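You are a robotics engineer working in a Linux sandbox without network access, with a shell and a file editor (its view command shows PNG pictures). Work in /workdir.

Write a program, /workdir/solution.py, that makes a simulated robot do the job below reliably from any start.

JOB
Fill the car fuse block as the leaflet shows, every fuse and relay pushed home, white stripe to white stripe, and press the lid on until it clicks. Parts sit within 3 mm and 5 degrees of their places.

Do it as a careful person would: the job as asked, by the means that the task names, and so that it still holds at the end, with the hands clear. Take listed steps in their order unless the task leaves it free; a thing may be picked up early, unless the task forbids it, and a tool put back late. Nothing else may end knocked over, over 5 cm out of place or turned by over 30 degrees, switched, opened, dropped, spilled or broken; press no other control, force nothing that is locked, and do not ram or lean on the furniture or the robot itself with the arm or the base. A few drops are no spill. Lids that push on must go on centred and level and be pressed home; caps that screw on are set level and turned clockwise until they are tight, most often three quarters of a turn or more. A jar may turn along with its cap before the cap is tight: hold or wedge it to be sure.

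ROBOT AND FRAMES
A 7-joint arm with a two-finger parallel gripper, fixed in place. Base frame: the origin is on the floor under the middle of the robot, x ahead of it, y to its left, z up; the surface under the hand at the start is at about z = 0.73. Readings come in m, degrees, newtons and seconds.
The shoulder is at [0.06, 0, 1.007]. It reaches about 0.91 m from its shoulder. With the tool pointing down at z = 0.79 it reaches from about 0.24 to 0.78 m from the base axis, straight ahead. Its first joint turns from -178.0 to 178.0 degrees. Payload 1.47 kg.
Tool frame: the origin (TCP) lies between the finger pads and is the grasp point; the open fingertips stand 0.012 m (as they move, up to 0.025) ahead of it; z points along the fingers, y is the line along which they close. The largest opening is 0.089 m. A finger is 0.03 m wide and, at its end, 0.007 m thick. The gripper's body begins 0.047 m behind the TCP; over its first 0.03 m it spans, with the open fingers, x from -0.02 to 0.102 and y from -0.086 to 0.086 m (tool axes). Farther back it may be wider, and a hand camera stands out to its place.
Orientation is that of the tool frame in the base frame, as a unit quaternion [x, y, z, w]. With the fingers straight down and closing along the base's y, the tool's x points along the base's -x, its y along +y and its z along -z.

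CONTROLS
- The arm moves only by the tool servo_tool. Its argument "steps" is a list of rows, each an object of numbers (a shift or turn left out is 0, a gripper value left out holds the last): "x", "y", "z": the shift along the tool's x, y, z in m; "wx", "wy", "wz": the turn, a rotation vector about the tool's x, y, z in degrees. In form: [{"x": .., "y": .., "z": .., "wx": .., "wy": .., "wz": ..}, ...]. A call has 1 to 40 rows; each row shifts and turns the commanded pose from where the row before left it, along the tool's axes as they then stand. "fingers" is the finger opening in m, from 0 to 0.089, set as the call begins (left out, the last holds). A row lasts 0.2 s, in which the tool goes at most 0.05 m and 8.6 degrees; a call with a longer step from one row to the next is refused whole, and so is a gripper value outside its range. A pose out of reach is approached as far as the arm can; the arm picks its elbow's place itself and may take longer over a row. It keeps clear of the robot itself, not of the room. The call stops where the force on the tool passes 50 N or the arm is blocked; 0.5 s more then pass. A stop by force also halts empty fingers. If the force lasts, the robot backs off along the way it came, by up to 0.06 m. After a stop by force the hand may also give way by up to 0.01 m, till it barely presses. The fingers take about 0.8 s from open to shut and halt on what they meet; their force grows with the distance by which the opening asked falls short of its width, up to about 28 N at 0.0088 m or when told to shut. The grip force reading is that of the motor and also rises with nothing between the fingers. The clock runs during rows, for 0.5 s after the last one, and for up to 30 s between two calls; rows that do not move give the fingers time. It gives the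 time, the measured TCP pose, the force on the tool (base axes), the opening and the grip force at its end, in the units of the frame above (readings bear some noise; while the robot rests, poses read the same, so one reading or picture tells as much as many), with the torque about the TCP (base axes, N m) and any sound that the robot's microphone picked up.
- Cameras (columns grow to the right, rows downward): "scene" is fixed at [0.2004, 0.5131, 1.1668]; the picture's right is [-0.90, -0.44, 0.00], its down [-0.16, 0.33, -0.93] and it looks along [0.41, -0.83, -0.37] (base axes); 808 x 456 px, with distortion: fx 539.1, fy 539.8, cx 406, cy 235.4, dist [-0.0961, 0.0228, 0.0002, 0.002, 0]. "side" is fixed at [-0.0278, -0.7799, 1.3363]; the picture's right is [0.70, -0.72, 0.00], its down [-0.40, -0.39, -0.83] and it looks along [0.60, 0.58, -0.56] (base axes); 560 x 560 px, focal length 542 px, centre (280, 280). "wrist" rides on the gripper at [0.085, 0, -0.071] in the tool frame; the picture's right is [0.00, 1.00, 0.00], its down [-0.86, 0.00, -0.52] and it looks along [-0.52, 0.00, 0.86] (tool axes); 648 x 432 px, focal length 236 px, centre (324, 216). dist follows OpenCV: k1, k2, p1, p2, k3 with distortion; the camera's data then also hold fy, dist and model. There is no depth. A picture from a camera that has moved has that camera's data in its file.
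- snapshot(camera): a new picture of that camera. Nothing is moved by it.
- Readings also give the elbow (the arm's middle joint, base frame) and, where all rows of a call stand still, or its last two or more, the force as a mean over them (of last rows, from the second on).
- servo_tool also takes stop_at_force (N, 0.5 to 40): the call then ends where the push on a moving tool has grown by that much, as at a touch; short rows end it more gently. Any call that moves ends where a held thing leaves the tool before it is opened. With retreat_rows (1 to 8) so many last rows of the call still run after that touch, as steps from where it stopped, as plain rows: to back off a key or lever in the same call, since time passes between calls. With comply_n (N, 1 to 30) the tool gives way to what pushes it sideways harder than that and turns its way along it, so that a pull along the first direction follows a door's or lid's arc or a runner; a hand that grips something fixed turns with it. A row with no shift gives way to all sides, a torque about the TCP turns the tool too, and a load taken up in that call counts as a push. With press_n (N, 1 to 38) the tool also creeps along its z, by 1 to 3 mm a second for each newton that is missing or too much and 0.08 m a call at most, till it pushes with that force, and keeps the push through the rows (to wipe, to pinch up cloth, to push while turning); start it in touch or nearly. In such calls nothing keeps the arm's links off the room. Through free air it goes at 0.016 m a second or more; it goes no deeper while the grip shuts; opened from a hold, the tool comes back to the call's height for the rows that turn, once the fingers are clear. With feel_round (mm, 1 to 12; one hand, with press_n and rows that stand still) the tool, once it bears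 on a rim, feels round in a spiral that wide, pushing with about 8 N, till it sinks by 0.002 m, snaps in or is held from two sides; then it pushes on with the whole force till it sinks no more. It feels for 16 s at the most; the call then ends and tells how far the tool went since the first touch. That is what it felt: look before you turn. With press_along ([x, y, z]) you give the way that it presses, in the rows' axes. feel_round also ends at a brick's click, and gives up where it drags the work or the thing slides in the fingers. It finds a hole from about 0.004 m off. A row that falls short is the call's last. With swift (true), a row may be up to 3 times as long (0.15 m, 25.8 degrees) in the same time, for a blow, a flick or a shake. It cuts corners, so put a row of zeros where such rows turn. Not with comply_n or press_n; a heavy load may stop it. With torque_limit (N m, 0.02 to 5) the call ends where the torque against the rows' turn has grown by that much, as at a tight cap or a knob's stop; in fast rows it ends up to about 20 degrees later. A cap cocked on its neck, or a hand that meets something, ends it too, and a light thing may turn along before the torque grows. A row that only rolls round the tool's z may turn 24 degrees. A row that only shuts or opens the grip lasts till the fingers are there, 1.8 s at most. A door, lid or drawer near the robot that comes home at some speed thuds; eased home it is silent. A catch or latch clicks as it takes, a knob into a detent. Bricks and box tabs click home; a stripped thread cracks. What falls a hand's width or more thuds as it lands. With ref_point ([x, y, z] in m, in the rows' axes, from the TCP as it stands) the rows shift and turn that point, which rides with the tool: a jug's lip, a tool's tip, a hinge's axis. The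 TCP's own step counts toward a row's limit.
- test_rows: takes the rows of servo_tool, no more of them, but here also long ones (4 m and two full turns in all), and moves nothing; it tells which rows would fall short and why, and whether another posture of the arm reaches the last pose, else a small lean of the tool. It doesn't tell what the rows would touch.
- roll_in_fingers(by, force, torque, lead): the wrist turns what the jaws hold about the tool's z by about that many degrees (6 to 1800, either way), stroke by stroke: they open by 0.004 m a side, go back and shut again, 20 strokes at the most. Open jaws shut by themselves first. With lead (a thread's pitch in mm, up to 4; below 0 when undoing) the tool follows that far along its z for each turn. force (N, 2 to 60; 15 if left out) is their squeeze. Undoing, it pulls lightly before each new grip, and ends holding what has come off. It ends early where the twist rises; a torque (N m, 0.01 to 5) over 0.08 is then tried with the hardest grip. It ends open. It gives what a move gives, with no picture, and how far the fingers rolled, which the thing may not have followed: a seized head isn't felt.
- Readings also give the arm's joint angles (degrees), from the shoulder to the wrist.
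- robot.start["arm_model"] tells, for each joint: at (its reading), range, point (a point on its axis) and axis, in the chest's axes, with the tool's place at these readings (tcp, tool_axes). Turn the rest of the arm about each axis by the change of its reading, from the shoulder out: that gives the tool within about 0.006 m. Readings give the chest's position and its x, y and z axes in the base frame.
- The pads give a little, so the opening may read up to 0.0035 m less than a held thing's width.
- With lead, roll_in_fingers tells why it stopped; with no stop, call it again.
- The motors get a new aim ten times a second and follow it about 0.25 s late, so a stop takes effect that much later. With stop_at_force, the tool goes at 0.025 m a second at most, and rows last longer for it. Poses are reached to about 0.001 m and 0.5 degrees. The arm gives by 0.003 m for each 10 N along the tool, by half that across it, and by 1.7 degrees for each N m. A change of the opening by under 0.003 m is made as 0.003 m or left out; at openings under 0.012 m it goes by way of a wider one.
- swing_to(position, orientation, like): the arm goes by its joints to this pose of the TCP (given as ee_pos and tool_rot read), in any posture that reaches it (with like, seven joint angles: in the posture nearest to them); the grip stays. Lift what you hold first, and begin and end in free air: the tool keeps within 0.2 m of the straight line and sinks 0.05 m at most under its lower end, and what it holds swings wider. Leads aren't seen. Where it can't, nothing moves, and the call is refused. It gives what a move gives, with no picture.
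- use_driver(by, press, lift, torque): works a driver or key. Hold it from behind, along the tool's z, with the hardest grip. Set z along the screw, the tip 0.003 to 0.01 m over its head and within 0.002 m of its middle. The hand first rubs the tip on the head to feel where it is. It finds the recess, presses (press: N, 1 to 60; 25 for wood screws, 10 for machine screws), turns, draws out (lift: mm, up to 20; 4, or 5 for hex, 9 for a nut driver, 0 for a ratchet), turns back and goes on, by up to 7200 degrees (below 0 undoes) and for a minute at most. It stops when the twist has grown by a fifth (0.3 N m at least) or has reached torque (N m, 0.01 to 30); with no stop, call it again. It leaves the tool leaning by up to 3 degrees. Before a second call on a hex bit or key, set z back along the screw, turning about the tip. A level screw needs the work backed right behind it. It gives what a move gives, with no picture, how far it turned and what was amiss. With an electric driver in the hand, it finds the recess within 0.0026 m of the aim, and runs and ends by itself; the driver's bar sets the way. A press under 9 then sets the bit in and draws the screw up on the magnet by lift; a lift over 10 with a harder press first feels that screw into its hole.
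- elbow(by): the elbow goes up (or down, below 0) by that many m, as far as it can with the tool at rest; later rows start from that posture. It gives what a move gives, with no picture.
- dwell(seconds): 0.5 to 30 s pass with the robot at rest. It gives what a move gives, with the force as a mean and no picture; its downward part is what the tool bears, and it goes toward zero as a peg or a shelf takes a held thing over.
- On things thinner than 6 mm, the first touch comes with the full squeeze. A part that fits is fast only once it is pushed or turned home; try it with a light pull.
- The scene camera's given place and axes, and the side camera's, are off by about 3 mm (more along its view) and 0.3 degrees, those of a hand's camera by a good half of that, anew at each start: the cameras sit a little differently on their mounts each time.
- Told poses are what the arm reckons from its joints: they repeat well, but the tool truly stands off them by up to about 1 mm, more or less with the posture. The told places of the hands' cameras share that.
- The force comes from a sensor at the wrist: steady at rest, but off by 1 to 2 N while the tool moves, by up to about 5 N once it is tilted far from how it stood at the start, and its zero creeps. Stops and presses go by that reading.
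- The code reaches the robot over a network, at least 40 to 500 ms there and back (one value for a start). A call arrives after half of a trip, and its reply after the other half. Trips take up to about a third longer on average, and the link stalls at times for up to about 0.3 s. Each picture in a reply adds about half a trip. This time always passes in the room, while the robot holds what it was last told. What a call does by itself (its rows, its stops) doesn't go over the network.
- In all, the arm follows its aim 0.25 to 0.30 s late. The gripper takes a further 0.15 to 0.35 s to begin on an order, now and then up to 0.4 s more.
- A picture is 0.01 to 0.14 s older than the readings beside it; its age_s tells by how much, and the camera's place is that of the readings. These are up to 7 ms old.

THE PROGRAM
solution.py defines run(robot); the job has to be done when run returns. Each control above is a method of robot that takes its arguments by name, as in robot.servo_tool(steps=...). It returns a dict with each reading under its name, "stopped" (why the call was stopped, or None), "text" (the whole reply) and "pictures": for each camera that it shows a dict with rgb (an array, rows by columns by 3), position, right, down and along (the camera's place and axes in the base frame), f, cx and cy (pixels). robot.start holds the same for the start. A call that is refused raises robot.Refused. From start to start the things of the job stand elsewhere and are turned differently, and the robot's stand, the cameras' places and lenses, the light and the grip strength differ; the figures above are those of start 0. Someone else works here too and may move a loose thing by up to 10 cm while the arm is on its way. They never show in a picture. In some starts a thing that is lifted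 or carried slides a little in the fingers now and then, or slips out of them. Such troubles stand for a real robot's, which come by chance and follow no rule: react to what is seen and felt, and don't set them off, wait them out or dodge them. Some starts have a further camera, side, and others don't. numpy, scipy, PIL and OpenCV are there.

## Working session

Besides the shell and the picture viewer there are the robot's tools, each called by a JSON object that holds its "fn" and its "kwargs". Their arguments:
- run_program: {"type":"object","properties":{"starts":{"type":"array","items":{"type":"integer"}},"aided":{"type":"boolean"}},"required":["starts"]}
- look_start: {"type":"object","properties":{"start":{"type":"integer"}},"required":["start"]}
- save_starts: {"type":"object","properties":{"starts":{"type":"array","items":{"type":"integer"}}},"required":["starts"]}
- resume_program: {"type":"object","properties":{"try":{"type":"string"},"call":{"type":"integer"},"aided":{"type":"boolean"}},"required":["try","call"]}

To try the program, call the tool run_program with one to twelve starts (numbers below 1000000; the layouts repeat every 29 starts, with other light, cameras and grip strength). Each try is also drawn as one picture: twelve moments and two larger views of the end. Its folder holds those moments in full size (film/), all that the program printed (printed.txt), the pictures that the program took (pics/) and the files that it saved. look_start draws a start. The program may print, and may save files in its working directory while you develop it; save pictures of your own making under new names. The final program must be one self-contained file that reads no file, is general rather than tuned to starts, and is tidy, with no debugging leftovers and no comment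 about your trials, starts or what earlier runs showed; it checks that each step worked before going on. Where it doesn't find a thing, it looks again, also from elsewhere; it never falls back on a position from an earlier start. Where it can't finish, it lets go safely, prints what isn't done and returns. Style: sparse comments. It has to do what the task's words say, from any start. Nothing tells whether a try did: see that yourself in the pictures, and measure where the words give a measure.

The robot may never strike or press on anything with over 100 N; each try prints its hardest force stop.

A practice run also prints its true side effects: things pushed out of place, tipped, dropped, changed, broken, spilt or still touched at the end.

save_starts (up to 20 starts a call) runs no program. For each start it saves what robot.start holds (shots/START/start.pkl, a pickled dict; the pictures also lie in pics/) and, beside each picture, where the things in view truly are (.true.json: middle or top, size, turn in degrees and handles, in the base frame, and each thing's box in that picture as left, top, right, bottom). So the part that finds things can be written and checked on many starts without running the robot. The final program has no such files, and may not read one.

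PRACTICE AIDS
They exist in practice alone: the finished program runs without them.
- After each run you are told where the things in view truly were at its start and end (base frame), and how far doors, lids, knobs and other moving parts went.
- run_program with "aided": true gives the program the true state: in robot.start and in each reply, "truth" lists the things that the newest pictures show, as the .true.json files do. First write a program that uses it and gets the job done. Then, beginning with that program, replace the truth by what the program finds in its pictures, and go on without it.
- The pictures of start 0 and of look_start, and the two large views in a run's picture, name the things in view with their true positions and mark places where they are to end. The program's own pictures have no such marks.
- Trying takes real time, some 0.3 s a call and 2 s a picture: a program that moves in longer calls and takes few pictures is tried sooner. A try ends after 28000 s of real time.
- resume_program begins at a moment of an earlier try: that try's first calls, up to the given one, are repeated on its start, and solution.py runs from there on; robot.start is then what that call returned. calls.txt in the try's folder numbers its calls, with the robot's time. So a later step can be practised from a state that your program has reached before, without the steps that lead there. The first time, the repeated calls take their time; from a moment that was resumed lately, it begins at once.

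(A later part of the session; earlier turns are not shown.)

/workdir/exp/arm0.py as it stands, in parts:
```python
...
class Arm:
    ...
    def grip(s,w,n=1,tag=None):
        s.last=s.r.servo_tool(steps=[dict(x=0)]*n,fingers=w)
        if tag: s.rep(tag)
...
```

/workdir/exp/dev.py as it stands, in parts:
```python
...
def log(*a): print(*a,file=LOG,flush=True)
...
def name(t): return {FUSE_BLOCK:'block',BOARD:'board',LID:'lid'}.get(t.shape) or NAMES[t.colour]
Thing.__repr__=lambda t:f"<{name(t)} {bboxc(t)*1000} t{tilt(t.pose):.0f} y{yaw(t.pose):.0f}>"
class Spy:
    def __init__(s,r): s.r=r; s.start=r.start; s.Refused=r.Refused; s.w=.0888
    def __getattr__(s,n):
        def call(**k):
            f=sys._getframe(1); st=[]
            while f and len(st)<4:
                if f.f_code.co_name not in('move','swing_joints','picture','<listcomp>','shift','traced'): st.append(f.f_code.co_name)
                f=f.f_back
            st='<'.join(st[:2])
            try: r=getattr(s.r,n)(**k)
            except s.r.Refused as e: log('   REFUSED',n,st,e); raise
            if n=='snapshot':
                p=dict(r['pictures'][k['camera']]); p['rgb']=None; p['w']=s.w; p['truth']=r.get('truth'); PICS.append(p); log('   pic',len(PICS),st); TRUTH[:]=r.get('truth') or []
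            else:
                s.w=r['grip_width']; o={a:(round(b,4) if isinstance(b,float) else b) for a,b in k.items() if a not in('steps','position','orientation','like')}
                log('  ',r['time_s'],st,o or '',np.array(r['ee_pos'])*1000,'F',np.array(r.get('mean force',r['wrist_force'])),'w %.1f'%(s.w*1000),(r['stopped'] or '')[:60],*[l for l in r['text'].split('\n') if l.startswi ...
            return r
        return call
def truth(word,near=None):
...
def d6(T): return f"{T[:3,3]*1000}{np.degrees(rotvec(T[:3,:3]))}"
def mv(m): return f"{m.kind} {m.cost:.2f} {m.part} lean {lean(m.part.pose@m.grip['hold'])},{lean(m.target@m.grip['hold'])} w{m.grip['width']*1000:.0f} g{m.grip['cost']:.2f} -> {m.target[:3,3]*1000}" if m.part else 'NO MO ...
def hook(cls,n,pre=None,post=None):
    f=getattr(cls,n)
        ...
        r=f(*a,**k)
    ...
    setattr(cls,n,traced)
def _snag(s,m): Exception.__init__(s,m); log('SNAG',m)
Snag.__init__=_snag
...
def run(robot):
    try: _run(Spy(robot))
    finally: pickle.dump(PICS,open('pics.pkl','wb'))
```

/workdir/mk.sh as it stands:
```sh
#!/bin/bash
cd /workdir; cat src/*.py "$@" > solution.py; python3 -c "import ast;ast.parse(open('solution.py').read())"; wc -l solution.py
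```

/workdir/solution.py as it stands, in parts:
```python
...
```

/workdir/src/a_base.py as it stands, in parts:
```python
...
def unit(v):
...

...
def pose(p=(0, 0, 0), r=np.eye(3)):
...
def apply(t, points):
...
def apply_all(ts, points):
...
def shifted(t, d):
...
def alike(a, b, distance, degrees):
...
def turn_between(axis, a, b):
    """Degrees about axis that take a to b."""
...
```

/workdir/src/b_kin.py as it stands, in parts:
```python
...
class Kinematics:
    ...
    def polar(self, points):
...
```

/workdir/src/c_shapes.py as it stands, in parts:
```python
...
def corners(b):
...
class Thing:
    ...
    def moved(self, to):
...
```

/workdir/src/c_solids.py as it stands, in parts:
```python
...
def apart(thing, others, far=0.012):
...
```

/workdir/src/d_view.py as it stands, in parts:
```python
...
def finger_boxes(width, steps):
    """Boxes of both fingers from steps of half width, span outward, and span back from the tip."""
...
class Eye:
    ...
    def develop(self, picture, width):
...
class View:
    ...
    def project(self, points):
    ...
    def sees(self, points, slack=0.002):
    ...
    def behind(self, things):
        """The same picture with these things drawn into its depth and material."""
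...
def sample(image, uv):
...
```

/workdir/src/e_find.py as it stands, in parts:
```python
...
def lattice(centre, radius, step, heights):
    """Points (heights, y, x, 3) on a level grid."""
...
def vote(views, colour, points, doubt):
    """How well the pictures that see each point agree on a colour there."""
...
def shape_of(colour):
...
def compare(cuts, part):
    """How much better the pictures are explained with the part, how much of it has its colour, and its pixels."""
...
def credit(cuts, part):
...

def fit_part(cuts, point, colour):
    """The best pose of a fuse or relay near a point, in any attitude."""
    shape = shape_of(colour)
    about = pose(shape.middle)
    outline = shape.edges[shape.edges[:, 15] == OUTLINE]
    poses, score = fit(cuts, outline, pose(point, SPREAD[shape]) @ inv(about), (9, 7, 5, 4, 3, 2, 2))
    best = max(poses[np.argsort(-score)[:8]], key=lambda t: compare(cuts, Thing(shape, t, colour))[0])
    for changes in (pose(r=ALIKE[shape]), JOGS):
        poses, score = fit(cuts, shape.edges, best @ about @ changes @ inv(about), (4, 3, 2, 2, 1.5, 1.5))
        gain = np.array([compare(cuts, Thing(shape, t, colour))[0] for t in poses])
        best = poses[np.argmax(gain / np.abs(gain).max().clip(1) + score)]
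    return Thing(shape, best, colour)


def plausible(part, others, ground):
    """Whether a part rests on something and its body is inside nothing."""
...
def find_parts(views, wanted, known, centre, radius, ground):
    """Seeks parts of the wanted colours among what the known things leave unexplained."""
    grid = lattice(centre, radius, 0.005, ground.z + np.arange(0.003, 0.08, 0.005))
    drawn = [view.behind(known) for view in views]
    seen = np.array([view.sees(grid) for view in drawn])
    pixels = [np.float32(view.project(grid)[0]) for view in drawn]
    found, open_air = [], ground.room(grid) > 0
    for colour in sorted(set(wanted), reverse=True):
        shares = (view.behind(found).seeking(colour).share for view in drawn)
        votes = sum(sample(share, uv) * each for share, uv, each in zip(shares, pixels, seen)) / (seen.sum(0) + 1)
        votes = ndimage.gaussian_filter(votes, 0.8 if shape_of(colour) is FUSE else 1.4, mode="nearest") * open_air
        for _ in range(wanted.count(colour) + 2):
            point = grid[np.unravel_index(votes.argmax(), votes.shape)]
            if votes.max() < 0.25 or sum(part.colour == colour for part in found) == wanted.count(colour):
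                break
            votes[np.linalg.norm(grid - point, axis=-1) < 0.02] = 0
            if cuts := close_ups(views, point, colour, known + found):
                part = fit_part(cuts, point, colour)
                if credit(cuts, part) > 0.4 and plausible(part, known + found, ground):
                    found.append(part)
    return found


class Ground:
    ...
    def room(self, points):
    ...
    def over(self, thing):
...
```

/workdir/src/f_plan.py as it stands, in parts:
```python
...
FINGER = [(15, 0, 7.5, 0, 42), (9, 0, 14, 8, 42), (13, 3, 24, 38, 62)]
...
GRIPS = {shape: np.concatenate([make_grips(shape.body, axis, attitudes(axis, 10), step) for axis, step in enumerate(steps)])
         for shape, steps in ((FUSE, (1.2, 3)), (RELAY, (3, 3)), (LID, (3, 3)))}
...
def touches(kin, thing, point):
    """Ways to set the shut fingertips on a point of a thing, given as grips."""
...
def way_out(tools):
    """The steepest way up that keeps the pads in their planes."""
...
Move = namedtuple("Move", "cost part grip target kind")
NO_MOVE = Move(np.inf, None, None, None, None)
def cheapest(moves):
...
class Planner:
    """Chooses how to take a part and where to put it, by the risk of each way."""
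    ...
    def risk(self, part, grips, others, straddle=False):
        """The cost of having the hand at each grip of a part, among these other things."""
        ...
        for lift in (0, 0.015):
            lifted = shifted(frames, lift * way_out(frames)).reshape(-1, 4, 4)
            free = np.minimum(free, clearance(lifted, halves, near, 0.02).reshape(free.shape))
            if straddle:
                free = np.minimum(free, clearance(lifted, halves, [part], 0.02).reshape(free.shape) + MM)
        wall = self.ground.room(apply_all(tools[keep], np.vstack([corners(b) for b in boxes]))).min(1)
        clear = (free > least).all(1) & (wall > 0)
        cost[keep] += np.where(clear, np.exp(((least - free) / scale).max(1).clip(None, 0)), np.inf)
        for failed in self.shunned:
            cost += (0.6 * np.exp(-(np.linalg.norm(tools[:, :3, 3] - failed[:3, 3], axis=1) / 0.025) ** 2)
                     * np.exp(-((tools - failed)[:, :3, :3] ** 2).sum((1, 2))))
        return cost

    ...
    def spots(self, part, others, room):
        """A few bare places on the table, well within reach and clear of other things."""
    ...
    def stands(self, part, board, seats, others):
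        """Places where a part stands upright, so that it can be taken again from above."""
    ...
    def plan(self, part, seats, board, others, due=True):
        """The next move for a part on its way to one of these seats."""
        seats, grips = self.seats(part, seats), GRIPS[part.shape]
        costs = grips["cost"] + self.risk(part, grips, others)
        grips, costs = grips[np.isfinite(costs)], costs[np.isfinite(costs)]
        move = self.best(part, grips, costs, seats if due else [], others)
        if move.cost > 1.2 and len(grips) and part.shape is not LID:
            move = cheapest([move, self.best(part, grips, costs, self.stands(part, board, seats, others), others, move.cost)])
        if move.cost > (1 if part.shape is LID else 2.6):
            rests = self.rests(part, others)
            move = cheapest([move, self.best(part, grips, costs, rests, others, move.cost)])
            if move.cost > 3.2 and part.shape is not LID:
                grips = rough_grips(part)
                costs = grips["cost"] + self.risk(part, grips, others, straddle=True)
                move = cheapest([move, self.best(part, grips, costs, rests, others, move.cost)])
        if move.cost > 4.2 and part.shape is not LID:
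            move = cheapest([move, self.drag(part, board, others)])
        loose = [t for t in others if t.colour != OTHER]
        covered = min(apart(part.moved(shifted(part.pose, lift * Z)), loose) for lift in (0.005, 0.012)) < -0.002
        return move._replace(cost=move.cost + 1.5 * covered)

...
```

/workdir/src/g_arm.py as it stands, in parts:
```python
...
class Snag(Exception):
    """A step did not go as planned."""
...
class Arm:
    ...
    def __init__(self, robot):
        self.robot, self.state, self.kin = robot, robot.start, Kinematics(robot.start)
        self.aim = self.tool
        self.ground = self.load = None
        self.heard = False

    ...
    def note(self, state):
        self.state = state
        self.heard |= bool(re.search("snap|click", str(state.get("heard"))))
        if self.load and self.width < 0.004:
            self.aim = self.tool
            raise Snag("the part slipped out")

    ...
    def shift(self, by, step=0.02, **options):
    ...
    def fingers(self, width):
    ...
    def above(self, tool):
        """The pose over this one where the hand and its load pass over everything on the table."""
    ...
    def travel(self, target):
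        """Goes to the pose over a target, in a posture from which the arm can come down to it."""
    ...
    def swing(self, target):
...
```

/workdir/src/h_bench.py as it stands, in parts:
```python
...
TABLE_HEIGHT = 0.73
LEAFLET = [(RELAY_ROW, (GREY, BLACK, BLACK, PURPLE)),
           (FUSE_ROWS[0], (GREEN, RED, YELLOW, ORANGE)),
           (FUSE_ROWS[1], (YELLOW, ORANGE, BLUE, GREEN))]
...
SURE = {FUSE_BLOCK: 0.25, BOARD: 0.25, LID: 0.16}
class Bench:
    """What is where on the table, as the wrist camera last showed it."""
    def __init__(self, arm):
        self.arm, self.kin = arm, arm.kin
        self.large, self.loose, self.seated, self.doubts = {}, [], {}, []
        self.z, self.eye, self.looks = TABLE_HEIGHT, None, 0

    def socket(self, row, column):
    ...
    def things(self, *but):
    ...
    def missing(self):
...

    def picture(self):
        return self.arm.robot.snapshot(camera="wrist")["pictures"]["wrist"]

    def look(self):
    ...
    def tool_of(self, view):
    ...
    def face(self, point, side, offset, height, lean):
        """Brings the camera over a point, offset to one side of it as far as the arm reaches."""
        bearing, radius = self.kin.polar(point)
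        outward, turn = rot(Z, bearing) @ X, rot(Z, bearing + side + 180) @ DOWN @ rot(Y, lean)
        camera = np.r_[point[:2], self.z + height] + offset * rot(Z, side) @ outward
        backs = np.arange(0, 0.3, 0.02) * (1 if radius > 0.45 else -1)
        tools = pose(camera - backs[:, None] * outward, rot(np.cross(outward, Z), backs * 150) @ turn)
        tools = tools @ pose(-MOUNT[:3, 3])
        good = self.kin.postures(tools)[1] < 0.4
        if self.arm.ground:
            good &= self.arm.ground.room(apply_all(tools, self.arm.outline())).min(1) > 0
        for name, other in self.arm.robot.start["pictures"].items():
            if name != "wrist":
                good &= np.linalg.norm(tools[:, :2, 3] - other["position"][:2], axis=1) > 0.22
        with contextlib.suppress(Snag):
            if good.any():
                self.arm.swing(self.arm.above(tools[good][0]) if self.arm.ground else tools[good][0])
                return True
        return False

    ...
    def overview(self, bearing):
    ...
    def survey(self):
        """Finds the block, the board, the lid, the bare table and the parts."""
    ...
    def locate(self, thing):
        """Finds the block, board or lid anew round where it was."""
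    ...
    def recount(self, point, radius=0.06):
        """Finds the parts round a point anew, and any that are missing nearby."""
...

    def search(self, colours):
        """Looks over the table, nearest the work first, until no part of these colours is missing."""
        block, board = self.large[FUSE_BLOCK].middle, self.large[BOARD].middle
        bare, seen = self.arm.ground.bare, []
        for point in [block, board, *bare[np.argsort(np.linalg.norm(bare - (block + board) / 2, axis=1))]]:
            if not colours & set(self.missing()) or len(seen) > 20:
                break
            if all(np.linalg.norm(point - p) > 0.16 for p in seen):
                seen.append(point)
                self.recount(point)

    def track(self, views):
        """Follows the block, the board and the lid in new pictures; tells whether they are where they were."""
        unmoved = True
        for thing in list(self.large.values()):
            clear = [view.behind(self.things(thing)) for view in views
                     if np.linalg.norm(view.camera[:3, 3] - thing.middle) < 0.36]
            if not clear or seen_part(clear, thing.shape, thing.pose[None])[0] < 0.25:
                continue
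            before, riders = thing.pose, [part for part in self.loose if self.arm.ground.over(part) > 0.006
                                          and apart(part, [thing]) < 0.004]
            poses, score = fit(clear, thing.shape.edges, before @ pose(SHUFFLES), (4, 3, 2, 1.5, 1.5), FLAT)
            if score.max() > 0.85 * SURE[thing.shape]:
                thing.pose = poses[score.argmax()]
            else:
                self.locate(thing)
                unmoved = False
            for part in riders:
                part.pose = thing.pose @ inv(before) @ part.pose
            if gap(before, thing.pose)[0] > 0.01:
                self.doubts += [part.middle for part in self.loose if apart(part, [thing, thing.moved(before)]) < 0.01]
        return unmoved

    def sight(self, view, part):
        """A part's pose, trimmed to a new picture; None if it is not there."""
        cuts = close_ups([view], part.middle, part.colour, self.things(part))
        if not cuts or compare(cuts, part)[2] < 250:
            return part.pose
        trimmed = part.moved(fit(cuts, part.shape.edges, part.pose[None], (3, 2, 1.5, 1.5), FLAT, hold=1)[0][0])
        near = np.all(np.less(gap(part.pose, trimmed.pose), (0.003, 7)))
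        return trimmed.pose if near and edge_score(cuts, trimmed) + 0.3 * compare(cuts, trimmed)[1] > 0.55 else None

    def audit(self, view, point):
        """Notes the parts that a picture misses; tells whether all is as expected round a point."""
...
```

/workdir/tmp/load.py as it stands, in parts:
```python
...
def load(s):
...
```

```bash
cd /workdir; python3 - <<'E'
p='/workdir/src/g_arm.py'; s=open(p).read()
s=s.replace('''        if self.load and self.width < 0.004:
            self.aim = self.tool
''','''        if self.load and (self.width < 0.004 or "left the tool" in str(state["stopped"])):
            self.aim, self.lost, self.load = self.tool, self.load.moved(self.tool @ self.load.pose), None
''')
s=s.replace("self.ground = self.load = None","self.ground = self.load = self.lost = None")
open(p,'w').write(s)

p='/workdir/src/e_find.py'; s=open(p).read()
s=s.replace('''def fit_part(''','''def striped(views, part):
    """A relay's pose, turned to the side of its top on which the pictures show the stripe."""
    if part.shape is not RELAY:
        return part.pose
    poses = part.pose @ pose(r=rot(Z, (0, 90, 180, 270)))
    lines = np.array([[(x, y, 25) for x in range(-8, 9, 2)] for y in (9, 10.5, 12, 3, 5)]) * MM
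    points = apply_all(poses, lines.reshape(-1, 3)).reshape(4, *lines.shape)
    score = np.array([0.01, 0, 0, 0])
    for view in views:
        facing = unit(view.camera[:3, 3] - points.mean((0, 1, 2))) @ part.pose[:3, 2]
        if facing > 0.15 and view.sees(points).mean() > 0.9:
            light = np.median(np.log(sample(view.rgb, view.project(points)[0])[..., 1] + 10), -1)
            score += (facing - 0.1) * (np.median(light[:, :3], 1) - light[:, 3:].mean(1))
    return poses[score.argmax()]


def fit_part(''')
s=s.replace('''    return Thing(shape, best, colour)


def plausible''','''    return Thing(shape, striped(cuts, Thing(shape, best)), colour)


def true_colour(cuts, part):
    rivals = [Thing(part.shape, part.pose, colour) for colour in NAMES if shape_of(colour) is part.shape]
    return max(rivals, key=lambda rival: compare(cuts, rival)[0]).colour


def plausible''')
s=s.replace("if credit(cuts, part) > 0.4 and plausible(part, known + found, ground):","if credit(cuts, part) > 0.4 and true_colour(cuts, part) == colour and plausible(part, known + found, ground):")
open(p,'w').write(s)
E
cat tmp/t10.py; cp tmp/scenes.pkl tmp/scenes_old.pkl
```

```text
exec(open('/workdir/tmp/load.py').read())
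big=pickle.load(open('tmp/big.pkl','rb')); out={}
WANT=[GREY,BLACK,BLACK,PURPLE,GREEN,RED,YELLOW,ORANGE,YELLOW,ORANGE,BLUE,GREEN]
for s in map(int,sys.argv[1:] or SETS):
    o,eye,V=load(s); tr=[t for t in truths(o) if 'maxi' in t['name'] or 'cube' in t['name']]
    R=[V[k] for k in V if k[0]=='r']; known=[Thing(sh,t) for sh,t in zip((FUSE_BLOCK,BOARD,LID),big[s])]
    known[1].pose=fit(R,BOARD.edges,known[1].pose[None],(3,2,1.5),FLAT)[0][0]
    kin=Kinematics(o['start']); g=Ground(kin,list(V.values()),known,.73)
    t0=time.time(); F=find_parts(R,WANT,known,known[1].middle,.25,g); t0=time.time()-t0
    out[s]=([k.pose for k in known],[(p.colour,p.pose) for p in F],kin.__dict__,g.horizon,g.bare); E=[]; bad=''
    for t in tr:
        c=[p for p in F if NAMES[p.colour]==t['name'].split()[0]]
        p=min(c,key=lambda p:np.linalg.norm(bboxc(p)-t['centre']),default=None)
        if p is None: bad+=f"\n   missing {t['name']} {t['centre']} {t['tilt']}"; continue
        e=np.linalg.norm(bboxc(p)-t['centre'])*1000; dt=tilt(p.pose)-t['tilt']; E.append((e,abs(dt)))
        dy=wrap(yaw(p.pose)-t['yaw']) if p.shape is RELAY and abs(p.pose[2,0])<.9 else 0
        if e>2.5 or abs(dt)>5 or abs(wrap(2*dy))>10: bad+=f"\n   {t['name']} {t['centre']} tilt {t['tilt']} err {e:.1f} dtilt {dt:.0f} dyaw {dy:.0f}"
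    l=[t for t in truths(o) if 'leaf' in t['name']][0]; b,r=kin.polar(apply(pose([*l['centre'][:2],.73],rot(Z,l['yaw'])),[[x,-.0965,0] for x in(-.2,-.1,0,.1,.2)]))
    print(s,len(F),'%.1fs'%t0,np.median(E,0),'hor','%.2f'%(g.horizon.min()-r.min()),len(g.bare),bad)
if len(sys.argv)<2: pickle.dump(out,open('tmp/scenes.pkl','wb'))
```

```bash
cd /workdir; sed -i "s/dy=wrap(yaw(p.pose)-t\['yaw'\])/dy=wrap(yaw(p.pose)-t['yaw']+180)/; s/abs(wrap(2\*dy))>10/abs(dy)>6/" tmp/t10.py; python3 tmp/t10.py
```

```text
0 12 4.7s [0.8  0.41] hor -0.20 3042 
1 12 4.7s [1.52 0.44] hor -0.12 3203 
2 12 4.5s [0.91 0.51] hor -0.16 2876 
   black cube relay [0.432, 0.431, 0.744] tilt 90 err 0.8 dtilt 5 dyaw 0
3 12 4.9s [0.98 0.75] hor -0.16 3432 
4 12 4.6s [0.99 1.15] hor -0.21 2891 
5 12 4.4s [0.67 0.57] hor -0.16 2819 
8 12 4.4s [0.99 0.29] hor -0.12 3031 
9 12 4.4s [0.64 0.62] hor 0.02 3268 
10 12 4.5s [0.76 0.67] hor -0.15 3070 
11 12 4.4s [0.81 0.94] hor -0.14 3175 
12 12 4.5s [0.8  1.18] hor -0.13 2992 
13 12 4.4s [0.81 0.51] hor -0.18 3084 
16 12 4.3s [1.49 0.4 ] hor -0.16 2824 
18 12 4.3s [1.15 0.63] hor -0.16 2721 
20 12 5.0s [0.62 1.16] hor -0.16 2997 
21 12 4.4s [1.31 0.53] hor -0.23 2992 
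22 12 4.5s [0.58 0.74] hor -0.15 2985 
23 12 4.6s [1.12 0.42] hor -0.20 2971 
```

```bash
cd /workdir; python3 - <<'E'
p='/workdir/src/h_bench.py'; s=open(p).read()
s=s.replace('''                self.arm.swing(self.arm.above(tools[good][0]) if self.arm.ground else tools[good][0])
''','''                (self.arm.travel if self.arm.ground else self.arm.swing)(tools[good][0])
''')
a=s.index('    def search(self'); b=s.index('    def track(self')
s=s[:a]+'''    def search(self, colour):
        """Seeks a missing part: where pictures from high up show its colour, then all over the table."""
        middle = (self.large[FUSE_BLOCK].middle + self.large[BOARD].middle) / 2
        views = [self.eye.develop(picture, self.arm.width).behind(self.things())
                 for turn in (-40, -13, 13, 40) for picture in self.overview(self.kin.polar(middle)[0] + turn)]
        grid = lattice(middle, 0.6, 0.005, self.z + np.array([0.005, 0.015, 0.03, 0.045]))
        votes = vote(views, colour, grid, 1) * (self.arm.ground.room(grid) > 0) * (self.kin.polar(grid)[1] < 0.88)
        votes = ndimage.gaussian_filter(votes.max(0), 1.5)
        votes -= ndimage.gaussian_filter(votes, 6)
        bare = self.arm.ground.bare
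        hints = grid[0].reshape(-1, 3)[np.argsort(-votes, None)[:min(200, (votes > 0.15).sum())]]
        sweep = bare[np.argsort(np.linalg.norm(bare - middle, axis=1))]
        for points, spacing, most in ((hints, 0.08, 4), ([self.large[BOARD].middle, *sweep], 0.2, 10)):
            seen = []
            for point in points:
                if colour in self.missing() and len(seen) < most and all(np.linalg.norm(point - p) > spacing for p in seen):
                    seen.append(point)
                    self.recount(point)
        return colour not in self.missing()

'''+s[b:]
s=s.replace('''            if score.max() > 0.85 * SURE[thing.shape]:
                thing.pose = poses[score.argmax()]
            else:
                self.locate(thing)
                unmoved = False
''','''            blur = 0.013 * min(np.linalg.norm(view.camera[:3, 3] - thing.middle) for view in clear)
            if score.max() < 0.85 * SURE[thing.shape]:
                self.locate(thing)
                unmoved = False
            elif not alike(before, poses[score.argmax()], blur, 2):
                thing.pose = poses[score.argmax()]
''')
s=s.replace('''        near = np.all(np.less(gap(part.pose, trimmed.pose), (0.003, 7)))
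        return trimmed.pose if near and''','''        near = alike(part.pose, trimmed.pose, 0.003, 7)
        return trimmed.pose if near and''')
open(p,'w').write(s)
E
cat > src/i_job.py <<'E'


# ---------------------------------------------------------------- the job

TOUCH, EASY_PUSH, HELD_PUSH, FIRM_PUSH = 3, 4, 20, 38
MOST_MOVES = 150


class Job:
    def __init__(self, robot):
        self.arm = Arm(robot)
        self.bench = Bench(self.arm)
        self.planner = self.grip = None
        self.closed = False
        self.moves = iter(range(MOST_MOVES))

    def lower(self, tool, beyond=0.0, **options):
        """Comes down to a pose, ready to stop at a touch; gives how far above it the hand ended."""
        out = way_out(tool)
        legs = [(shifted(tool, lift * out), step) for lift, step in ((0.025, 0.02), (0.005, 0.005), (-beyond, 0.002))]
        self.arm.move(*[leg for leg in legs[:2] if leg[0][2, 3] < self.arm.aim[2, 3]], legs[2],
                      stop_at_force=TOUCH, **options)
        return (self.arm.aim - tool)[:3, 3] @ out

    def bear(self, force, **options):
        """Presses straight down."""
        self.arm.move(still=options.pop("still", 2), press_n=force, press_along=(-self.arm.aim[2, :3]).tolist(), **options)
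        self.arm.aim = self.arm.tool

    def withdraw(self):
        out = shifted(self.arm.aim, 0.02 * way_out(self.arm.aim))
        self.arm.move((out, 0.007), (self.arm.above(out), 0.025))

    def fail(self, why):
        self.planner.shunned.append(self.arm.aim)
        self.bench.doubts.append(apply(self.arm.aim, 0.02 * Z))
        raise Snag(why)

    def approach(self, part, grip):
        """Hovers over a part, makes sure of it and its neighbours, and gives the hand's pose for the grip."""
        bench = self.bench
        self.arm.travel(part.pose @ grip["hold"])
        view = bench.look()
        if not bench.audit(view, part.middle):
            raise Snag("things have moved")
        if part.shape is not LID and (seen := bench.sight(view, part)) is not None:
            part.pose = striped([view], part.moved(seen))
            if not alike(seen, part.pose, 0.001, 1):
                raise Snag("the stripe is on another side")
        for each in bench.loose:
            each.trusted = False
        return part.pose @ grip["hold"]

    def drag(self, move):
        arm, part = self.arm, move.part
        way = move.target @ inv(part.pose)
        tool = self.approach(part, move.grip)
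        if abs(self.lower(tool, 0.006, fingers=0.0)) > 0.005:
            self.fail("the fingertips missed the part")
        arm.shift(-MM * Z)
        arm.move((way @ arm.aim, 0.003), stop_at_force=4)
        self.planner.shunned.append(tool)
        self.bench.doubts.append(apply(way, part.middle))
        self.withdraw()

    def take(self, part, grip):
        arm, bench = self.arm, self.bench
        tool = self.approach(part, grip)
        pads = np.vstack([corners(b) for b in finger_boxes(grip["width"], FINGER[:1])])
        spare = apply(tool, pads)[:, 2].min() - part.middle[2] + 0.004
        feel = part.shape is FUSE and abs(part.pose[2, 1]) > 0.99 and spare < 0.003
        short = self.lower(tool, spare + 0.003 if feel else 0, fingers=float(grip["opening"]))
        if short > 0.003:
            self.fail("the fingers met something on the way down")
        if feel and arm.state["stopped"]:
            part.pose = shifted(part.pose, np.clip(short + spare, -0.0015, 0.0015) * Z)
        if feel or arm.state["stopped"]:
            arm.shift(max(spare if feel else 0, 0.0006) * Z, 0.002)
        arm.fingers(0)
        if abs(arm.width - grip["width"]) > 0.005 + 0.5 * (grip["opening"] - grip["width"] - 0.006):
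            arm.fingers(grip["opening"])
            self.fail("the fingers did not close on the part")
        arm.load, self.grip = part.moved(inv(arm.aim) @ part.pose), grip
        bench.doubts += [t.middle for t in bench.loose if t is not part and apart(t, [part]) < 0.0015]
        bench.remove(part)
        up = shifted(arm.aim, 0.018 * Z)
        arm.move((up, 0.005), (arm.above(up), 0.02))

    def gauge(self):
        """Takes a picture, measures how the load sits in the fingers, and gives the picture with the load in it."""
        load, view = self.arm.load, self.bench.look()
        tool = self.bench.tool_of(view)
        held = in_hand(view, tool, load)
        load.pose = inv(tool) @ held.pose
        return view.behind([held])

    def carry(self, move):
        """Brings the load over its place and gives the move as it then stands."""
        arm, bench = self.arm, self.bench
        for _ in range(4):
            base = self.base_of(move)
            before, hold = base.pose, arm.load.pose
            arm.travel(move.target @ inv(hold))
            if bench.audit(self.gauge(), move.target[:3, 3]) and alike(hold, arm.load.pose, 0.004, 7):
                return move if move.kind in ("rest", "stand") else move._replace(target=base.pose @ inv(before) @ move.target)
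            move = self.planner.place(arm.load, self.grip, bench.seats(arm.load), bench.large[BOARD], bench.things())
            if not move.part:
                break
        raise Snag("there is no way to put the part in place")

    def base_of(self, move):
        return self.bench.large[FUSE_BLOCK if move.kind == "seat" else BOARD]

    def enter(self, move):
        """Feels the blades, or the lid's rim, into their place."""
        arm, base = self.arm, self.base_of(move)
        place = inv(base.pose) @ move.target
        depth = (BLOCK_TOP - LEDGE) * MM if arm.load.shape is LID else 0.012
        if self.lower(shifted(move.target @ inv(arm.load.pose), (depth + 0.008) * Z), still=1) > 0.004:
            self.fail("something is in the way")
        view = self.gauge()
        clear = [view.behind(self.bench.things(base))]
        seen = fit(clear, base.shape.edges, base.pose[None], (3, 2, 1.5, 1.5), LEVEL, hold=10)[0][0]
        home = arm.aim @ inv(self.bench.tool_of(view)) @ seen @ place @ inv(arm.load.pose)
        arm.move((shifted(home, (depth + 0.005) * Z), 0.004))
        short = self.lower(home, 0.002)
        if short > depth - 0.004:
            self.bear(HELD_PUSH if move.kind == "seat" else EASY_PUSH, feel_round=5)
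            if "sank" not in str(arm.state["stopped"]) and not arm.heard:
                self.fail("the part does not go in")
        elif move.kind == "seat":
            self.bear(HELD_PUSH, feel_round=1)

    def release(self):
        arm = self.arm
        put, arm.load = arm.load.moved(arm.aim @ arm.load.pose), None
        arm.fingers(max(self.grip["opening"], arm.width + 0.006))
        self.withdraw()
        return put

    def push_home(self, part, seat):
        """Presses on a part, or on the lid's handle, with the shut fingertips; tells whether it is home."""
        arm, home = self.arm, part.moved(seat)
        grips = touches(arm.kin, home, apply(seat, part.shape.body[1, 2] * Z))
        costs = 3 * grips["cost"] + self.planner.risk(home, grips, self.bench.things(part))
        tool = seat @ grips["hold"][np.argmin(costs + [gap(arm.aim, seat @ hold)[1] / 3000 for hold in grips["hold"]])]
        arm.travel(tool)
        if self.lower(tool, 0.004, fingers=0.0) > 0.015:
            self.fail("something is in the way")
        self.bear(FIRM_PUSH, still=15)
        self.withdraw()
        return arm.heard

    def perform(self, move):
        arm, bench = self.arm, self.bench
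        arm.heard = False
        if move.kind == "drag":
            return self.drag(move)
        put = move.part
        if move.kind != "push":
            self.take(move.part, move.grip)
            move = self.carry(move)
            arm.heard = False
            if move.kind not in ("rest", "stand"):
                self.enter(move)
            elif self.lower(move.target @ inv(arm.load.pose), 0.008) > 0.01:
                self.fail("something is in the way")
            put = self.release()
            if move.kind != "seat":
                return bench.add(put.moved(move.target))
            bench.add(put)
        if not arm.heard and not self.push_home(put, move.target):
            self.fail("the part does not click home")
        bench.mark_seated(put, move.target)

    def choose(self):
        """The best move for a part that is due, or else for one that is in its way."""
        bench, board = self.bench, self.bench.large[BOARD]
        due = sorted((t for t in [*bench.loose, bench.large[LID]] if bench.seats(t)), key=lambda t: -t.pose[2, 2])
        best = NO_MOVE
        for part in due:
            best = cheapest([best, self.planner.plan(part, bench.seats(part), board, bench.things(part))])
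            if best.cost < 2:
                break
        return best

    def recover(self):
        """Gets the hand empty and up again."""
        arm, bench = self.arm, self.bench
        with contextlib.suppress(Snag):
            self.withdraw()
            if arm.load:
                self.lay_down()
        if arm.lost:
            bench.mislay(arm.lost)
            arm.lost = None
            self.withdraw()

    def lay_down(self):
        arm = self.arm
        held = arm.load.moved(arm.aim @ arm.load.pose)
        for spot, bearing in self.planner.spots(held, self.bench.things(), 0.17 if held.shape is LID else 0.09):
            put = held.moved(pose(spot, rot(Z, bearing - arm.kin.polar(held.middle)[0]) @ held.pose[:3, :3]))
            with contextlib.suppress(Snag):
                arm.travel(shifted(put.pose, -arm.ground.over(put) * Z) @ inv(held.pose) @ arm.aim)
                break
        if arm.load:
            self.lower(shifted(arm.aim, -arm.ground.over(held.moved(arm.aim @ arm.load.pose)) * Z), 0.008)
            self.bench.mislay(self.release())

    def run(self):
        bench = self.bench
        bench.survey()
        self.planner = Planner(self.arm.kin, self.arm.ground)
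        for _ in range(MOST_MOVES):
            try:
                while bench.doubts:
                    bench.recount(bench.doubts[-1])
                wanted = {LEAFLET[row][1][column] for row, column in bench.due()}
                if not all(bench.search(colour) for colour in wanted & set(bench.missing())):
                    return
                if not wanted:
                    bench.locate(bench.large[LID])
                move = self.choose()
                if not move.part:
                    return
                self.perform(move)
                if bench.closed:
                    return
            except Snag:
                self.recover()


def run(robot):
    job = Job(robot)
    try:
        job.run()
    except Snag as snag:
        print(f"Not done: {snag}.")
    print("closed", job.bench.closed, len(job.bench.seated))
E
python3 - <<'E'
p='/workdir/src/h_bench.py'; s=open(p).read()
s=s.replace('''    def picture(self):''','''    def due(self):
        """The empty sockets of the row that is next on the leaflet."""
        empty = [place for place in np.ndindex(len(LEAFLET), len(COLUMNS)) if place not in self.seated]
        return [place for place in empty if place[0] == empty[0][0]]

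    def seats(self, part):
        """Where a part or the lid may go now."""
        if part.shape is LID:
            return [] if self.due() else [shifted(self.large[FUSE_BLOCK].pose, LEDGE * MM * Z)]
        return [self.socket(row, column) for row, column in self.due() if LEAFLET[row][1][column] == part.colour]

    def add(self, part):
        if part.shape is LID:
            self.large[LID] = part
        else:
            self.loose.append(part)

    def remove(self, part):
        if part.shape is LID:
            del self.large[LID]
        else:
            self.loose.remove(part)

    def mislay(self, part):
        """Notes a part that has come down somewhere under this pose."""
        self.doubts.append(part.middle)
        if part.shape is LID:
            self.add(part.moved(pose(np.r_[part.middle[:2], self.z], rot(Z, turn_between(Z, X, part.pose[:3, 0])))))

    def mark_seated(self, part, seat):
        if part.shape is LID:
            part.pose, self.closed = seat, True
        else:
            self.remove(part)
            self.seated[min(self.due(), key=lambda place: gap(self.socket(*place), seat)[0])] = part

    def picture(self):''')
s=s.replace("self.z, self.eye, self.looks = TABLE_HEIGHT, None, 0","self.z, self.eye, self.looks, self.closed = TABLE_HEIGHT, None, 0, False")
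open(p,'w').write(s)

p='/workdir/src/e_find.py'; s=open(p).read()
s=s.replace('''def true_colour(''','''def in_hand(view, tool, load):
    """A held part as the picture shows it: it may have slid and turned between the pads."""
    held = load.moved(tool @ load.pose)
    return held.moved(striped([view], held))


def true_colour(''')
open(p,'w').write(s)

p='/workdir/src/f_plan.py'; s=open(p).read()
s=s.replace('''        seats, grips = self.seats(part, seats), GRIPS[part.shape]
''','''        seats, grips = self.seats(part, seats), GRIPS[part.shape]
        for _, seat, _ in seats:
            if alike(part.pose, shifted(seat, np.clip((part.pose - seat)[2, 3], 0, 0.009) * Z), 0.0025, 8):
                return Move(0, part, None, seat, "push")
''')
s=s.replace('''        for failed in self.shunned:
            cost += (0.6 * np.exp(-(np.linalg.norm(tools[:, :3, 3] - failed[:3, 3], axis=1) / 0.025) ** 2)
                     * np.exp(-((tools - failed)[:, :3, :3] ** 2).sum((1, 2))))
''','''        for failed in self.shunned:
            if np.linalg.norm(apply(failed, 0.02 * Z) - part.middle) < 0.03:
                cost += 0.4 * np.exp(-((tools - failed)[:, :3, :3] ** 2).sum((1, 2)) / 2)
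''')
open(p,'w').write(s)

p='/workdir/exp/dev.py'; s=open(p).read()
s=s.replace('''            else:
                s.w=''','''            elif n=='test_rows':
                if 'short' in r['text']: log('   test',len(k['steps']),re.sub(r'\\(1 is at the shoulder\\)|would fall short: ','',r['text'])[:110])
            else:
                if r['time_s']>LIMIT[0] or len(SNAGS)>LIMIT[1]: raise Halt()
                s.w=''')
s=s.replace("class Spy:","LIMIT=[1500,8]; SNAGS=[]\nclass Halt(BaseException): pass\nclass Spy:")
s=s.replace("log('SNAG',m)","log('SNAG',m); SNAGS.append(m)")
s=s.replace("'like')}","'like','press_along')}")
s=s.replace("l.startswith('heard')","l.startswith(('heard','the tool went'))")
import re
s=re.sub(r"hook\(Job,'gauge'.*\n","""def _g(r,x,s):
    PICS[-1]['hold']=(s.arm.load.colour,x); log(' gauge',d6(inv(x)@s.arm.load.pose),s.arm.load.moved(s.bench.tool_of(r)@s.arm.load.pose),truth(name(s.arm.load),s.arm.aim[:3,3]))
hook(Job,'gauge',lambda s:s.arm.load.pose,_g)
""",s)
s=s.replace("    finally:","    except Halt: print('HALTED',SNAGS)\n    finally:")
s=s.replace("def mv(m): return f","def mv(m): return f'push {m.part}' if m.kind=='push' else f")
open(p,'w').write(s)
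E
./mk.sh exp/dev.py; rm -rf runs/011_start11/pics/{1,2,3,4,5,6}???_*
```

```text
1671 solution.py
```

{"fn": "run_program", "kwargs": {"starts": [0,3,5,9], "aided": true}}

```text
start 0: the program ran to its end; ended at 1079 s after 653 calls; force stops 0; side effects: none; picture: runs/013_start0/film.png
truly, at the start (base frame, m): car fuse block middle [0.628, -0.282, 0.75], turned -19.0 degrees; green maxi fuse middle [0.739, -0.111, 0.734], turned -134.0 degrees; red maxi fuse middle [0.605, -0.126, 0.743], turned -20.0 degrees; yellow maxi fuse middle [0.579, 0.013, 0.758], turned -151.0 degrees; orange maxi fuse middle [0.491, -0.042, 0.74], turned -31.0 degrees; yellow maxi fuse middle [0.72, 0.079, 0.734], turned -55.0 degrees; orange maxi fuse middle [0.571, 0.09, 0.734], turned 0.0 degrees; blue maxi fuse middle [0.732, -0.015, 0.737], turned 65.0 degrees; green maxi fuse middle [0.499, -0.141, 0.741], turned -17.0 degrees; grey cube relay middle [0.48, -0.091, 0.748], turned 168.0 degrees; black cube relay middle [0.677, -0.165, 0.744], turned -89.0 degrees; black cube relay middle [0.508, 0.052, 0.744], turned -113.0 degrees; purple cube relay middle [0.649, 0.073, 0.744], turned 123.0 degrees; fuse block lid middle [0.484, -0.538, 0.758], turned -15.0 degrees; fuse and relay board middle [0.607, -0.052, 0.742], turned -90.0 degrees
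truly, at the end (base frame, m): car fuse block middle [0.628, -0.282, 0.75], turned -19.0 degrees; green maxi fuse middle [0.739, -0.111, 0.734], turned -134.0 degrees; red maxi fuse middle [0.605, -0.126, 0.743], turned -20.0 degrees; yellow maxi fuse middle [0.579, 0.013, 0.758], turned -151.0 degrees; orange maxi fuse middle [0.491, -0.042, 0.74], turned -31.0 degrees; yellow maxi fuse middle [0.72, 0.079, 0.734], turned -55.0 degrees; orange maxi fuse middle [0.571, 0.09, 0.734], turned 0.0 degrees; blue maxi fuse middle [0.732, -0.015, 0.737], turned 65.0 degrees; green maxi fuse middle [0.499, -0.141, 0.741], turned -17.0 degrees; grey cube relay middle [0.581, -0.226, 0.781], turned 161.0 degrees; black cube relay middle [0.677, -0.165, 0.744], turned -89.0 degrees; black cube relay middle [0.508, 0.052, 0.744], turned -113.0 degrees; purple cube relay middle [0.649, 0.073, 0.744], turned 123.0 degrees; fuse block lid middle [0.484, -0.538, 0.758], turned -15.0 degrees; fuse and relay board middle [0.607, -0.052, 0.742], turned -90.0 degrees; fuse block leaflet middle [0.935, -0.311, 0.863], turned -92.0 degrees
HALTED ['the part does not click home', 'the part does not click home', 'the part does not click home', 'the part does not click home', 'the part does not click home', 'the part does not click home', 'the part does not click home', 'the part does not click home', 'the part does not click home']

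start 3: the program ran to its end; ended at 1129 s after 672 calls; force stops 0; side effects: none; picture: runs/013_start3/film.png
truly, at the start (base frame, m): car fuse block middle [0.637, 0.306, 0.75], turned 89.0 degrees; green maxi fuse middle [0.453, 0.47, 0.743], turned -137.0 degrees; red maxi fuse middle [0.551, 0.537, 0.738], turned 135.0 degrees; yellow maxi fuse middle [0.445, 0.584, 0.738], turned -40.0 degrees; orange maxi fuse middle [0.503, 0.599, 0.737], turned 157.0 degrees; yellow maxi fuse middle [0.309, 0.455, 0.734], turned -122.0 degrees; orange maxi fuse middle [0.372, 0.522, 0.734], turned 137.0 degrees; blue maxi fuse middle [0.538, 0.402, 0.738], turned 60.0 degrees; green maxi fuse middle [0.418, 0.347, 0.739], turned -128.0 degrees; grey cube relay middle [0.442, 0.527, 0.761], turned 135.0 degrees; black cube relay middle [0.418, 0.43, 0.753], turned 137.0 degrees; black cube relay middle [0.482, 0.566, 0.761], turned 135.0 degrees; purple cube relay middle [0.323, 0.51, 0.744], turned -25.0 degrees; fuse block lid middle [0.841, 0.083, 0.758], turned -70.0 degrees; fuse and relay board middle [0.466, 0.463, 0.742], turned -45.0 degrees
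truly, at the end (base frame, m): car fuse block middle [0.637, 0.306, 0.75], turned 89.0 degrees; green maxi fuse middle [0.453, 0.47, 0.743], turned -137.0 degrees; red maxi fuse middle [0.551, 0.537, 0.738], turned 135.0 degrees; yellow maxi fuse middle [0.445, 0.584, 0.738], turned -40.0 degrees; orange maxi fuse middle [0.503, 0.599, 0.737], turned 157.0 degrees; yellow maxi fuse middle [0.309, 0.455, 0.734], turned -122.0 degrees; orange maxi fuse middle [0.372, 0.522, 0.734], turned 137.0 degrees; blue maxi fuse middle [0.538, 0.402, 0.738], turned 60.0 degrees; green maxi fuse middle [0.418, 0.347, 0.739], turned -128.0 degrees; grey cube relay middle [0.598, 0.242, 0.783], turned -91.0 degrees; black cube relay middle [0.418, 0.43, 0.753], turned 165.0 degrees; black cube relay middle [0.6, 0.286, 0.782], turned -91.0 degrees; purple cube relay middle [0.323, 0.51, 0.744], turned -25.0 degrees; fuse block lid middle [0.841, 0.083, 0.758], turned -70.0 degrees; fuse and relay board middle [0.466, 0.463, 0.742], turned -45.0 degrees; air cleaner board middle [0.52, 0.859, 0.549], turned -45.0 degrees
closed False 0

start 5: the program ran to its end; ended at 1018 s after 551 calls; force stops 1, the hardest at 50 N; side effects: fb relay0 is still touched; picture: runs/013_start5/film.png
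truly, at the start (base frame, m): car fuse block middle [0.68, 0.199, 0.75], turned -118.0 degrees; green maxi fuse middle [0.506, 0.349, 0.743], turned -135.0 degrees; red maxi fuse middle [0.483, 0.264, 0.734], turned 123.0 degrees; yellow maxi fuse middle [0.491, 0.493, 0.734], turned 124.0 degrees; orange maxi fuse middle [0.531, 0.393, 0.743], turned -148.0 degrees; yellow maxi fuse middle [0.594, 0.413, 0.743], turned -50.0 degrees; orange maxi fuse middle [0.662, 0.376, 0.734], turned -33.0 degrees; blue maxi fuse middle [0.437, 0.492, 0.734], turned -5.0 degrees; green maxi fuse middle [0.558, 0.45, 0.743], turned 48.0 degrees; grey cube relay middle [0.53, 0.527, 0.744], turned 19.0 degrees; black cube relay middle [0.546, 0.307, 0.753], turned -62.0 degrees; black cube relay middle [0.382, 0.404, 0.744], turned 24.0 degrees; purple cube relay middle [0.444, 0.31, 0.744], turned -156.0 degrees; fuse block lid middle [0.889, 0.031, 0.758], turned -100.0 degrees; fuse and relay board middle [0.537, 0.392, 0.742], turned -45.0 degrees
truly, at the end (base frame, m): car fuse block middle [0.68, 0.199, 0.75], turned -118.0 degrees; green maxi fuse middle [0.506, 0.349, 0.743], turned -135.0 degrees; red maxi fuse middle [0.483, 0.264, 0.734], turned 123.0 degrees; yellow maxi fuse middle [0.491, 0.493, 0.734], turned 124.0 degrees; orange maxi fuse middle [0.531, 0.393, 0.743], turned -148.0 degrees; yellow maxi fuse middle [0.594, 0.413, 0.743], turned -50.0 degrees; orange maxi fuse middle [0.662, 0.376, 0.734], turned -34.0 degrees; blue maxi fuse middle [0.437, 0.492, 0.734], turned -5.0 degrees; green maxi fuse middle [0.558, 0.449, 0.743], turned 48.0 degrees; grey cube relay middle [0.744, 0.237, 0.865], turned -29.0 degrees; black cube relay middle [0.546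, 0.307, 0.753], turned -59.0 degrees; black cube relay middle [0.702, 0.164, 0.777], turned 61.0 degrees; purple cube relay middle [0.682, 0.126, 0.781], turned 61.0 degrees; fuse block lid middle [0.889, 0.031, 0.758], turned -100.0 degrees; fuse block leaflet middle [0.876, 0.44, 0.863], turned -57.0 degrees; fuse and relay board middle [0.537, 0.392, 0.742], turned -45.0 degrees
HALTED ['the part does not click home', 'the part does not click home', 'there is no way to put the part in place', 'there is no way to put the part in place', 'there is no way to put the part in place', 'there is no way to put the part in place', 'there is no way to put the part in place', 'there is no way to put the part in place', 'there is no way to put the part in place']

start 9: the program ran to its end; ended at 521 s after 286 calls; force stops 0; side effects: none; picture: runs/013_start9/film.png
truly, at the start (base frame, m): car fuse block middle [0.507, -0.292, 0.75], turned 1.0 degrees; green maxi fuse middle [0.662, 0.026, 0.743], turned 108.0 degrees; red maxi fuse middle [0.743, 0.035, 0.734], turned 39.0 degrees; yellow maxi fuse middle [0.495, 0.094, 0.738], turned -97.0 degrees; orange maxi fuse middle [0.605, 0.015, 0.743], turned -175.0 degrees; yellow maxi fuse middle [0.668, -0.064, 0.743], turned -13.0 degrees; orange maxi fuse middle [0.735, -0.095, 0.734], turned -45.0 degrees; blue maxi fuse middle [0.588, -0.122, 0.734], turned -144.0 degrees; green maxi fuse middle [0.549, 0.029, 0.75], turned 90.0 degrees; grey cube relay middle [0.554, 0.129, 0.744], turned 43.0 degrees; black cube relay middle [0.649, 0.119, 0.744], turned -34.0 degrees; black cube relay middle [0.713, 0.11, 0.744], turned -9.0 degrees; purple cube relay middle [0.489, -0.02, 0.746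], turned 178.0 degrees; fuse block lid middle [0.609, -0.519, 0.758], turned 63.0 degrees
truly, at the end (base frame, m): car fuse block middle [0.507, -0.292, 0.75], turned 1.0 degrees; green maxi fuse middle [0.662, 0.026, 0.743], turned 108.0 degrees; red maxi fuse middle [0.743, 0.035, 0.734], turned 39.0 degrees; yellow maxi fuse middle [0.495, 0.094, 0.738], turned -97.0 degrees; orange maxi fuse middle [0.605, 0.015, 0.743], turned -175.0 degrees; yellow maxi fuse middle [0.668, -0.064, 0.743], turned -13.0 degrees; orange maxi fuse middle [0.735, -0.095, 0.734], turned -45.0 degrees; blue maxi fuse middle [0.588, -0.122, 0.734], turned -144.0 degrees; green maxi fuse middle [0.549, 0.029, 0.75], turned 90.0 degrees; grey cube relay middle [0.443, -0.257, 0.777], turned -178.0 degrees; black cube relay middle [0.486, -0.257, 0.782], turned -179.0 degrees; black cube relay middle [0.527, -0.256, 0.777], turned -179.0 degrees; purple cube relay middle [0.489, -0.02, 0.746], turned 178.0 degrees; fuse block lid middle [0.609, -0.519, 0.758], turned 63.0 degrees; fuse and relay board middle [0.607, -0.002, 0.742], turned -90.0 degrees
closed False 2
```

```bash
cd /workdir; grep -nE "MOVE|SNAG|REPLACE" runs/013_start0/log.txt | cut -c1-150 | head -8; tmp/L 013_start0 30 90 190
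```

```text
30:MOVE stand 1.31 <grey [480.  -91.2 748.1] t90 y-12> lean 52,-40 w28 g0.11 -> [586.2 191.7 742. ]
47:MOVE seat 0.10 <grey [586.2 191.7 748.5] t0 y-40> lean 0,0 w28 g0.06 -> [ 580.5 -226.2  770. ]
72:SNAG the part does not click home
125:MOVE push <grey [ 580.9 -225.9  781.5] t2 y-19>
131:SNAG the part does not click home
184:MOVE push <grey [ 581.6 -225.5  781.1] t3 y-19>
190:SNAG the part does not click home
243:MOVE push <grey [ 581.6 -225.4  781.2] t3 y-19>
MOVE stand 1.31 <grey [480. -91.2 748.1] t90 y-12> lean 52,-40 w28 g0.11 -> [586.2 191.7 742. ]
 test 17 row 14, 15, 16, 17 (row 14: joint 7 at its end ; short by 0.002 m and 5.0 degrees; another posture of the arm 
 62.4 travel<approach [505.1 -56.9 863.6] F [-1.8 -0.2 0.5] w 88.8 
 67.7 travel<approach [477.9 -73. 859.8] F [-1.6 0.4 -0.1] w 88.8 
 pic 14 look<approach
 73.2 lower<take {sf: 3, f: 0.034} [476.7 -72.6 767.3] F [-1.8 0.3 -0.1] w 33.6 
 short 0.0
 74.7 fingers<take {f: 0.0} [476.7 -72.5 767.2] F [-1.8 0.3 -0.2] w 28.0 
 77.3 take<perform [476.5 -72.6 861.3] F [-2. 0.3 -0.7] w 28.0 
 test 22 row 16, 17, 18, 19, 20, 21, 22 (row 16: joint 2, 7 at its end ; short by 0.017 m and 7.0 degrees; another post
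 85.2 travel<carry [571.8 204.2 860.2] F [-0.7 -0.1 -0.7] w 28.0 
 pic 15 look<gauge
 gauge [ 0. -0. 0.][ 0. -0. -0.] <grey [587.2 191.3 842.6] t0 y-40> [('grey', [0.588, 0.191, 0.842], 140.0, 0, [0.824, 0.861])]
 91.1 lower<perform {sf: 3} [571.7 204.6 766.1] F [-1. 0.2 0. ] w 28.0 stopped in row 13
 short -0.0
 92.5 fingers<release {f: 0.034} [570.9 204.1 766. ] F [-0.6 0.1 -0.1] w 33.9 
 94.5 withdraw<release [570.5 204. 852.9] F [-0.5 -0.1 -0.5] w 33.9 
MOVE seat 0.10 <grey [586.2 191.7 748.5] t0 y-40> lean 0,0 w28 g0.06 -> [ 580.5 -226.2 770. ]
 99.2 travel<approach [586.8 191.6 850.1] F [-0.1 -0.3 -0. ] w 33.9 
 pic 16 look<approach
 104.1 lower<take {sf: 3, f: 0.034} [587. 191.6 772.6] F [ 0.3 0.1 -0.1] w 33.9 
 short 0.0
 105.5 fingers<take {f: 0.0} [587. 191.2 773.4] F [ 0. -0.1 0.3] w 28.0 
 107.9 take<perform [587.1 191.4 868.2] F [ 0. -0.4 -0.6] w 28.0 
 112.5 travel<carry [ 580.4 -227. 868.3] F [ 0.1 -0.3 -0.6] w 28.0 
 pic 17 look<gauge
 gauge [ 0. -0. 0.][-0. -0. 0.] <grey [ 580.5 -226.7 843.6] t0 y-20> [('grey', [0.581, -0.227, 0.843], 161.0, 0, [0.825, 0.862])]
 116.3 lower<enter {sf: 3} [ 580.6 -226.7 820.7] F [ 0.1 -0.3 -0.7] w 28.0 
 short 0.0
 pic 18 look<gauge
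 gauge [-0. -0. 0.][-0. -0. -0.] <grey [ 580.9 -226.5 796.1] t0 y-20> [('grey', [0.581, -0.227, 0.796], 161.0, 0, [0.778, 0.814])]
 117.9 enter<perform [ 580.6 -226.3 818.8] F [-0.5 -0.3 -0.4] w 28.0 
 119.5 lower<enter {sf: 3} [ 580.7 -226.7 812.2] F [ 0.1 -0.4 1.6] w 28.0 stopped in row 4
 short 10.6
 135.4 bear<enter {'press_n': 20, 'feel_round': 5} [ 582.9 -225.3 806. ] F [-0.1 -0.1 8.8] w 28.0 stopped in row 2: it sank and bears again, or is held from t the tool went since the first t
 136.8 fingers<release {f: 0.034} [ 582.9 -225.3 805.9] F [-0.2 -0.1 0.1] w 33.9 
 138.8 withdraw<release [ 584.2 -225.5 851.8] F [0.1 0.2 0. ] w 33.9 
 140.5 travel<push_home [ 581. -226.6 849.1] F [ 0.1 -0.6 0.1] w 33.9 
 142.7 lower<push_home {sf: 3, f: 0.0} [ 580.6 -226.7 824.5] F [-0.1 -0.3 0.5] w 0.0 stopped in row 7
 short 5.2
 146.5 bear<push_home {'press_n': 38} [ 582.3 -228.4 824. ] F [-14.4 4.2 32.9] w 0.0 
 148.1 withdraw<push_home [ 581.3 -226. 825.5] F [ 0. 0.6 -0.3] w 0.0 
SNAG the part does not click home
 149.7 withdraw<recover [ 580.9 -226.3 846.1] F [-0.2 -0.2 -0.1] w 0.0 
 152.4 travel<face [ 571.3 -210.4 828.4] F [ 0.6 -0.4 0.1] w 0.0 
 153.7 swing<travel [ 572.4 -212.7 851.8] F [ 0.7 -0.3 -0.1] w 0.0 
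 pic 19 look<look_round
 158.7 travel<face [ 601.3 -226.9 851.5] F [ 0.1 -0.2 -0.3] w 0.0 
 pic 20 look<look_round
 163.8 travel<face [ 576.6 -246. 851.4] F [-0.7 0.1 0. ] w 0.0 
 pic 21 look<look_round
RECOUNT [ 582.3 -228.4 829.3] old [<grey [ 581.2 -226. 781.3] t4 y-19>] new [] missing ['grey']
 168.9 travel<face [ 331.1 -413.4 1045.6] F [-1.2 0.2 -0.1] w 0.0 
 pic 22 overview<search
 172.1 travel<face [ 488.9 -244.3 1045.2] F [-0.5 0.1 -0.8] w 0.0 
 pic 23 overview<search
 175.3 travel<face [ 552.4 -31.8 1045. ] F [ 0.3 -0.5 -0.8] w 0.0 
 pic 24 overview<search
 178.6 travel<face [ 512.4 196. 1045.4] F [ 1.4 -0.7 -0.1] w 0.0 
 pic 25 overview<search
 186.7 travel<face [ 713.6 -371.8 850.4] F [-0.9 0. 0.3] w 0.0 
```

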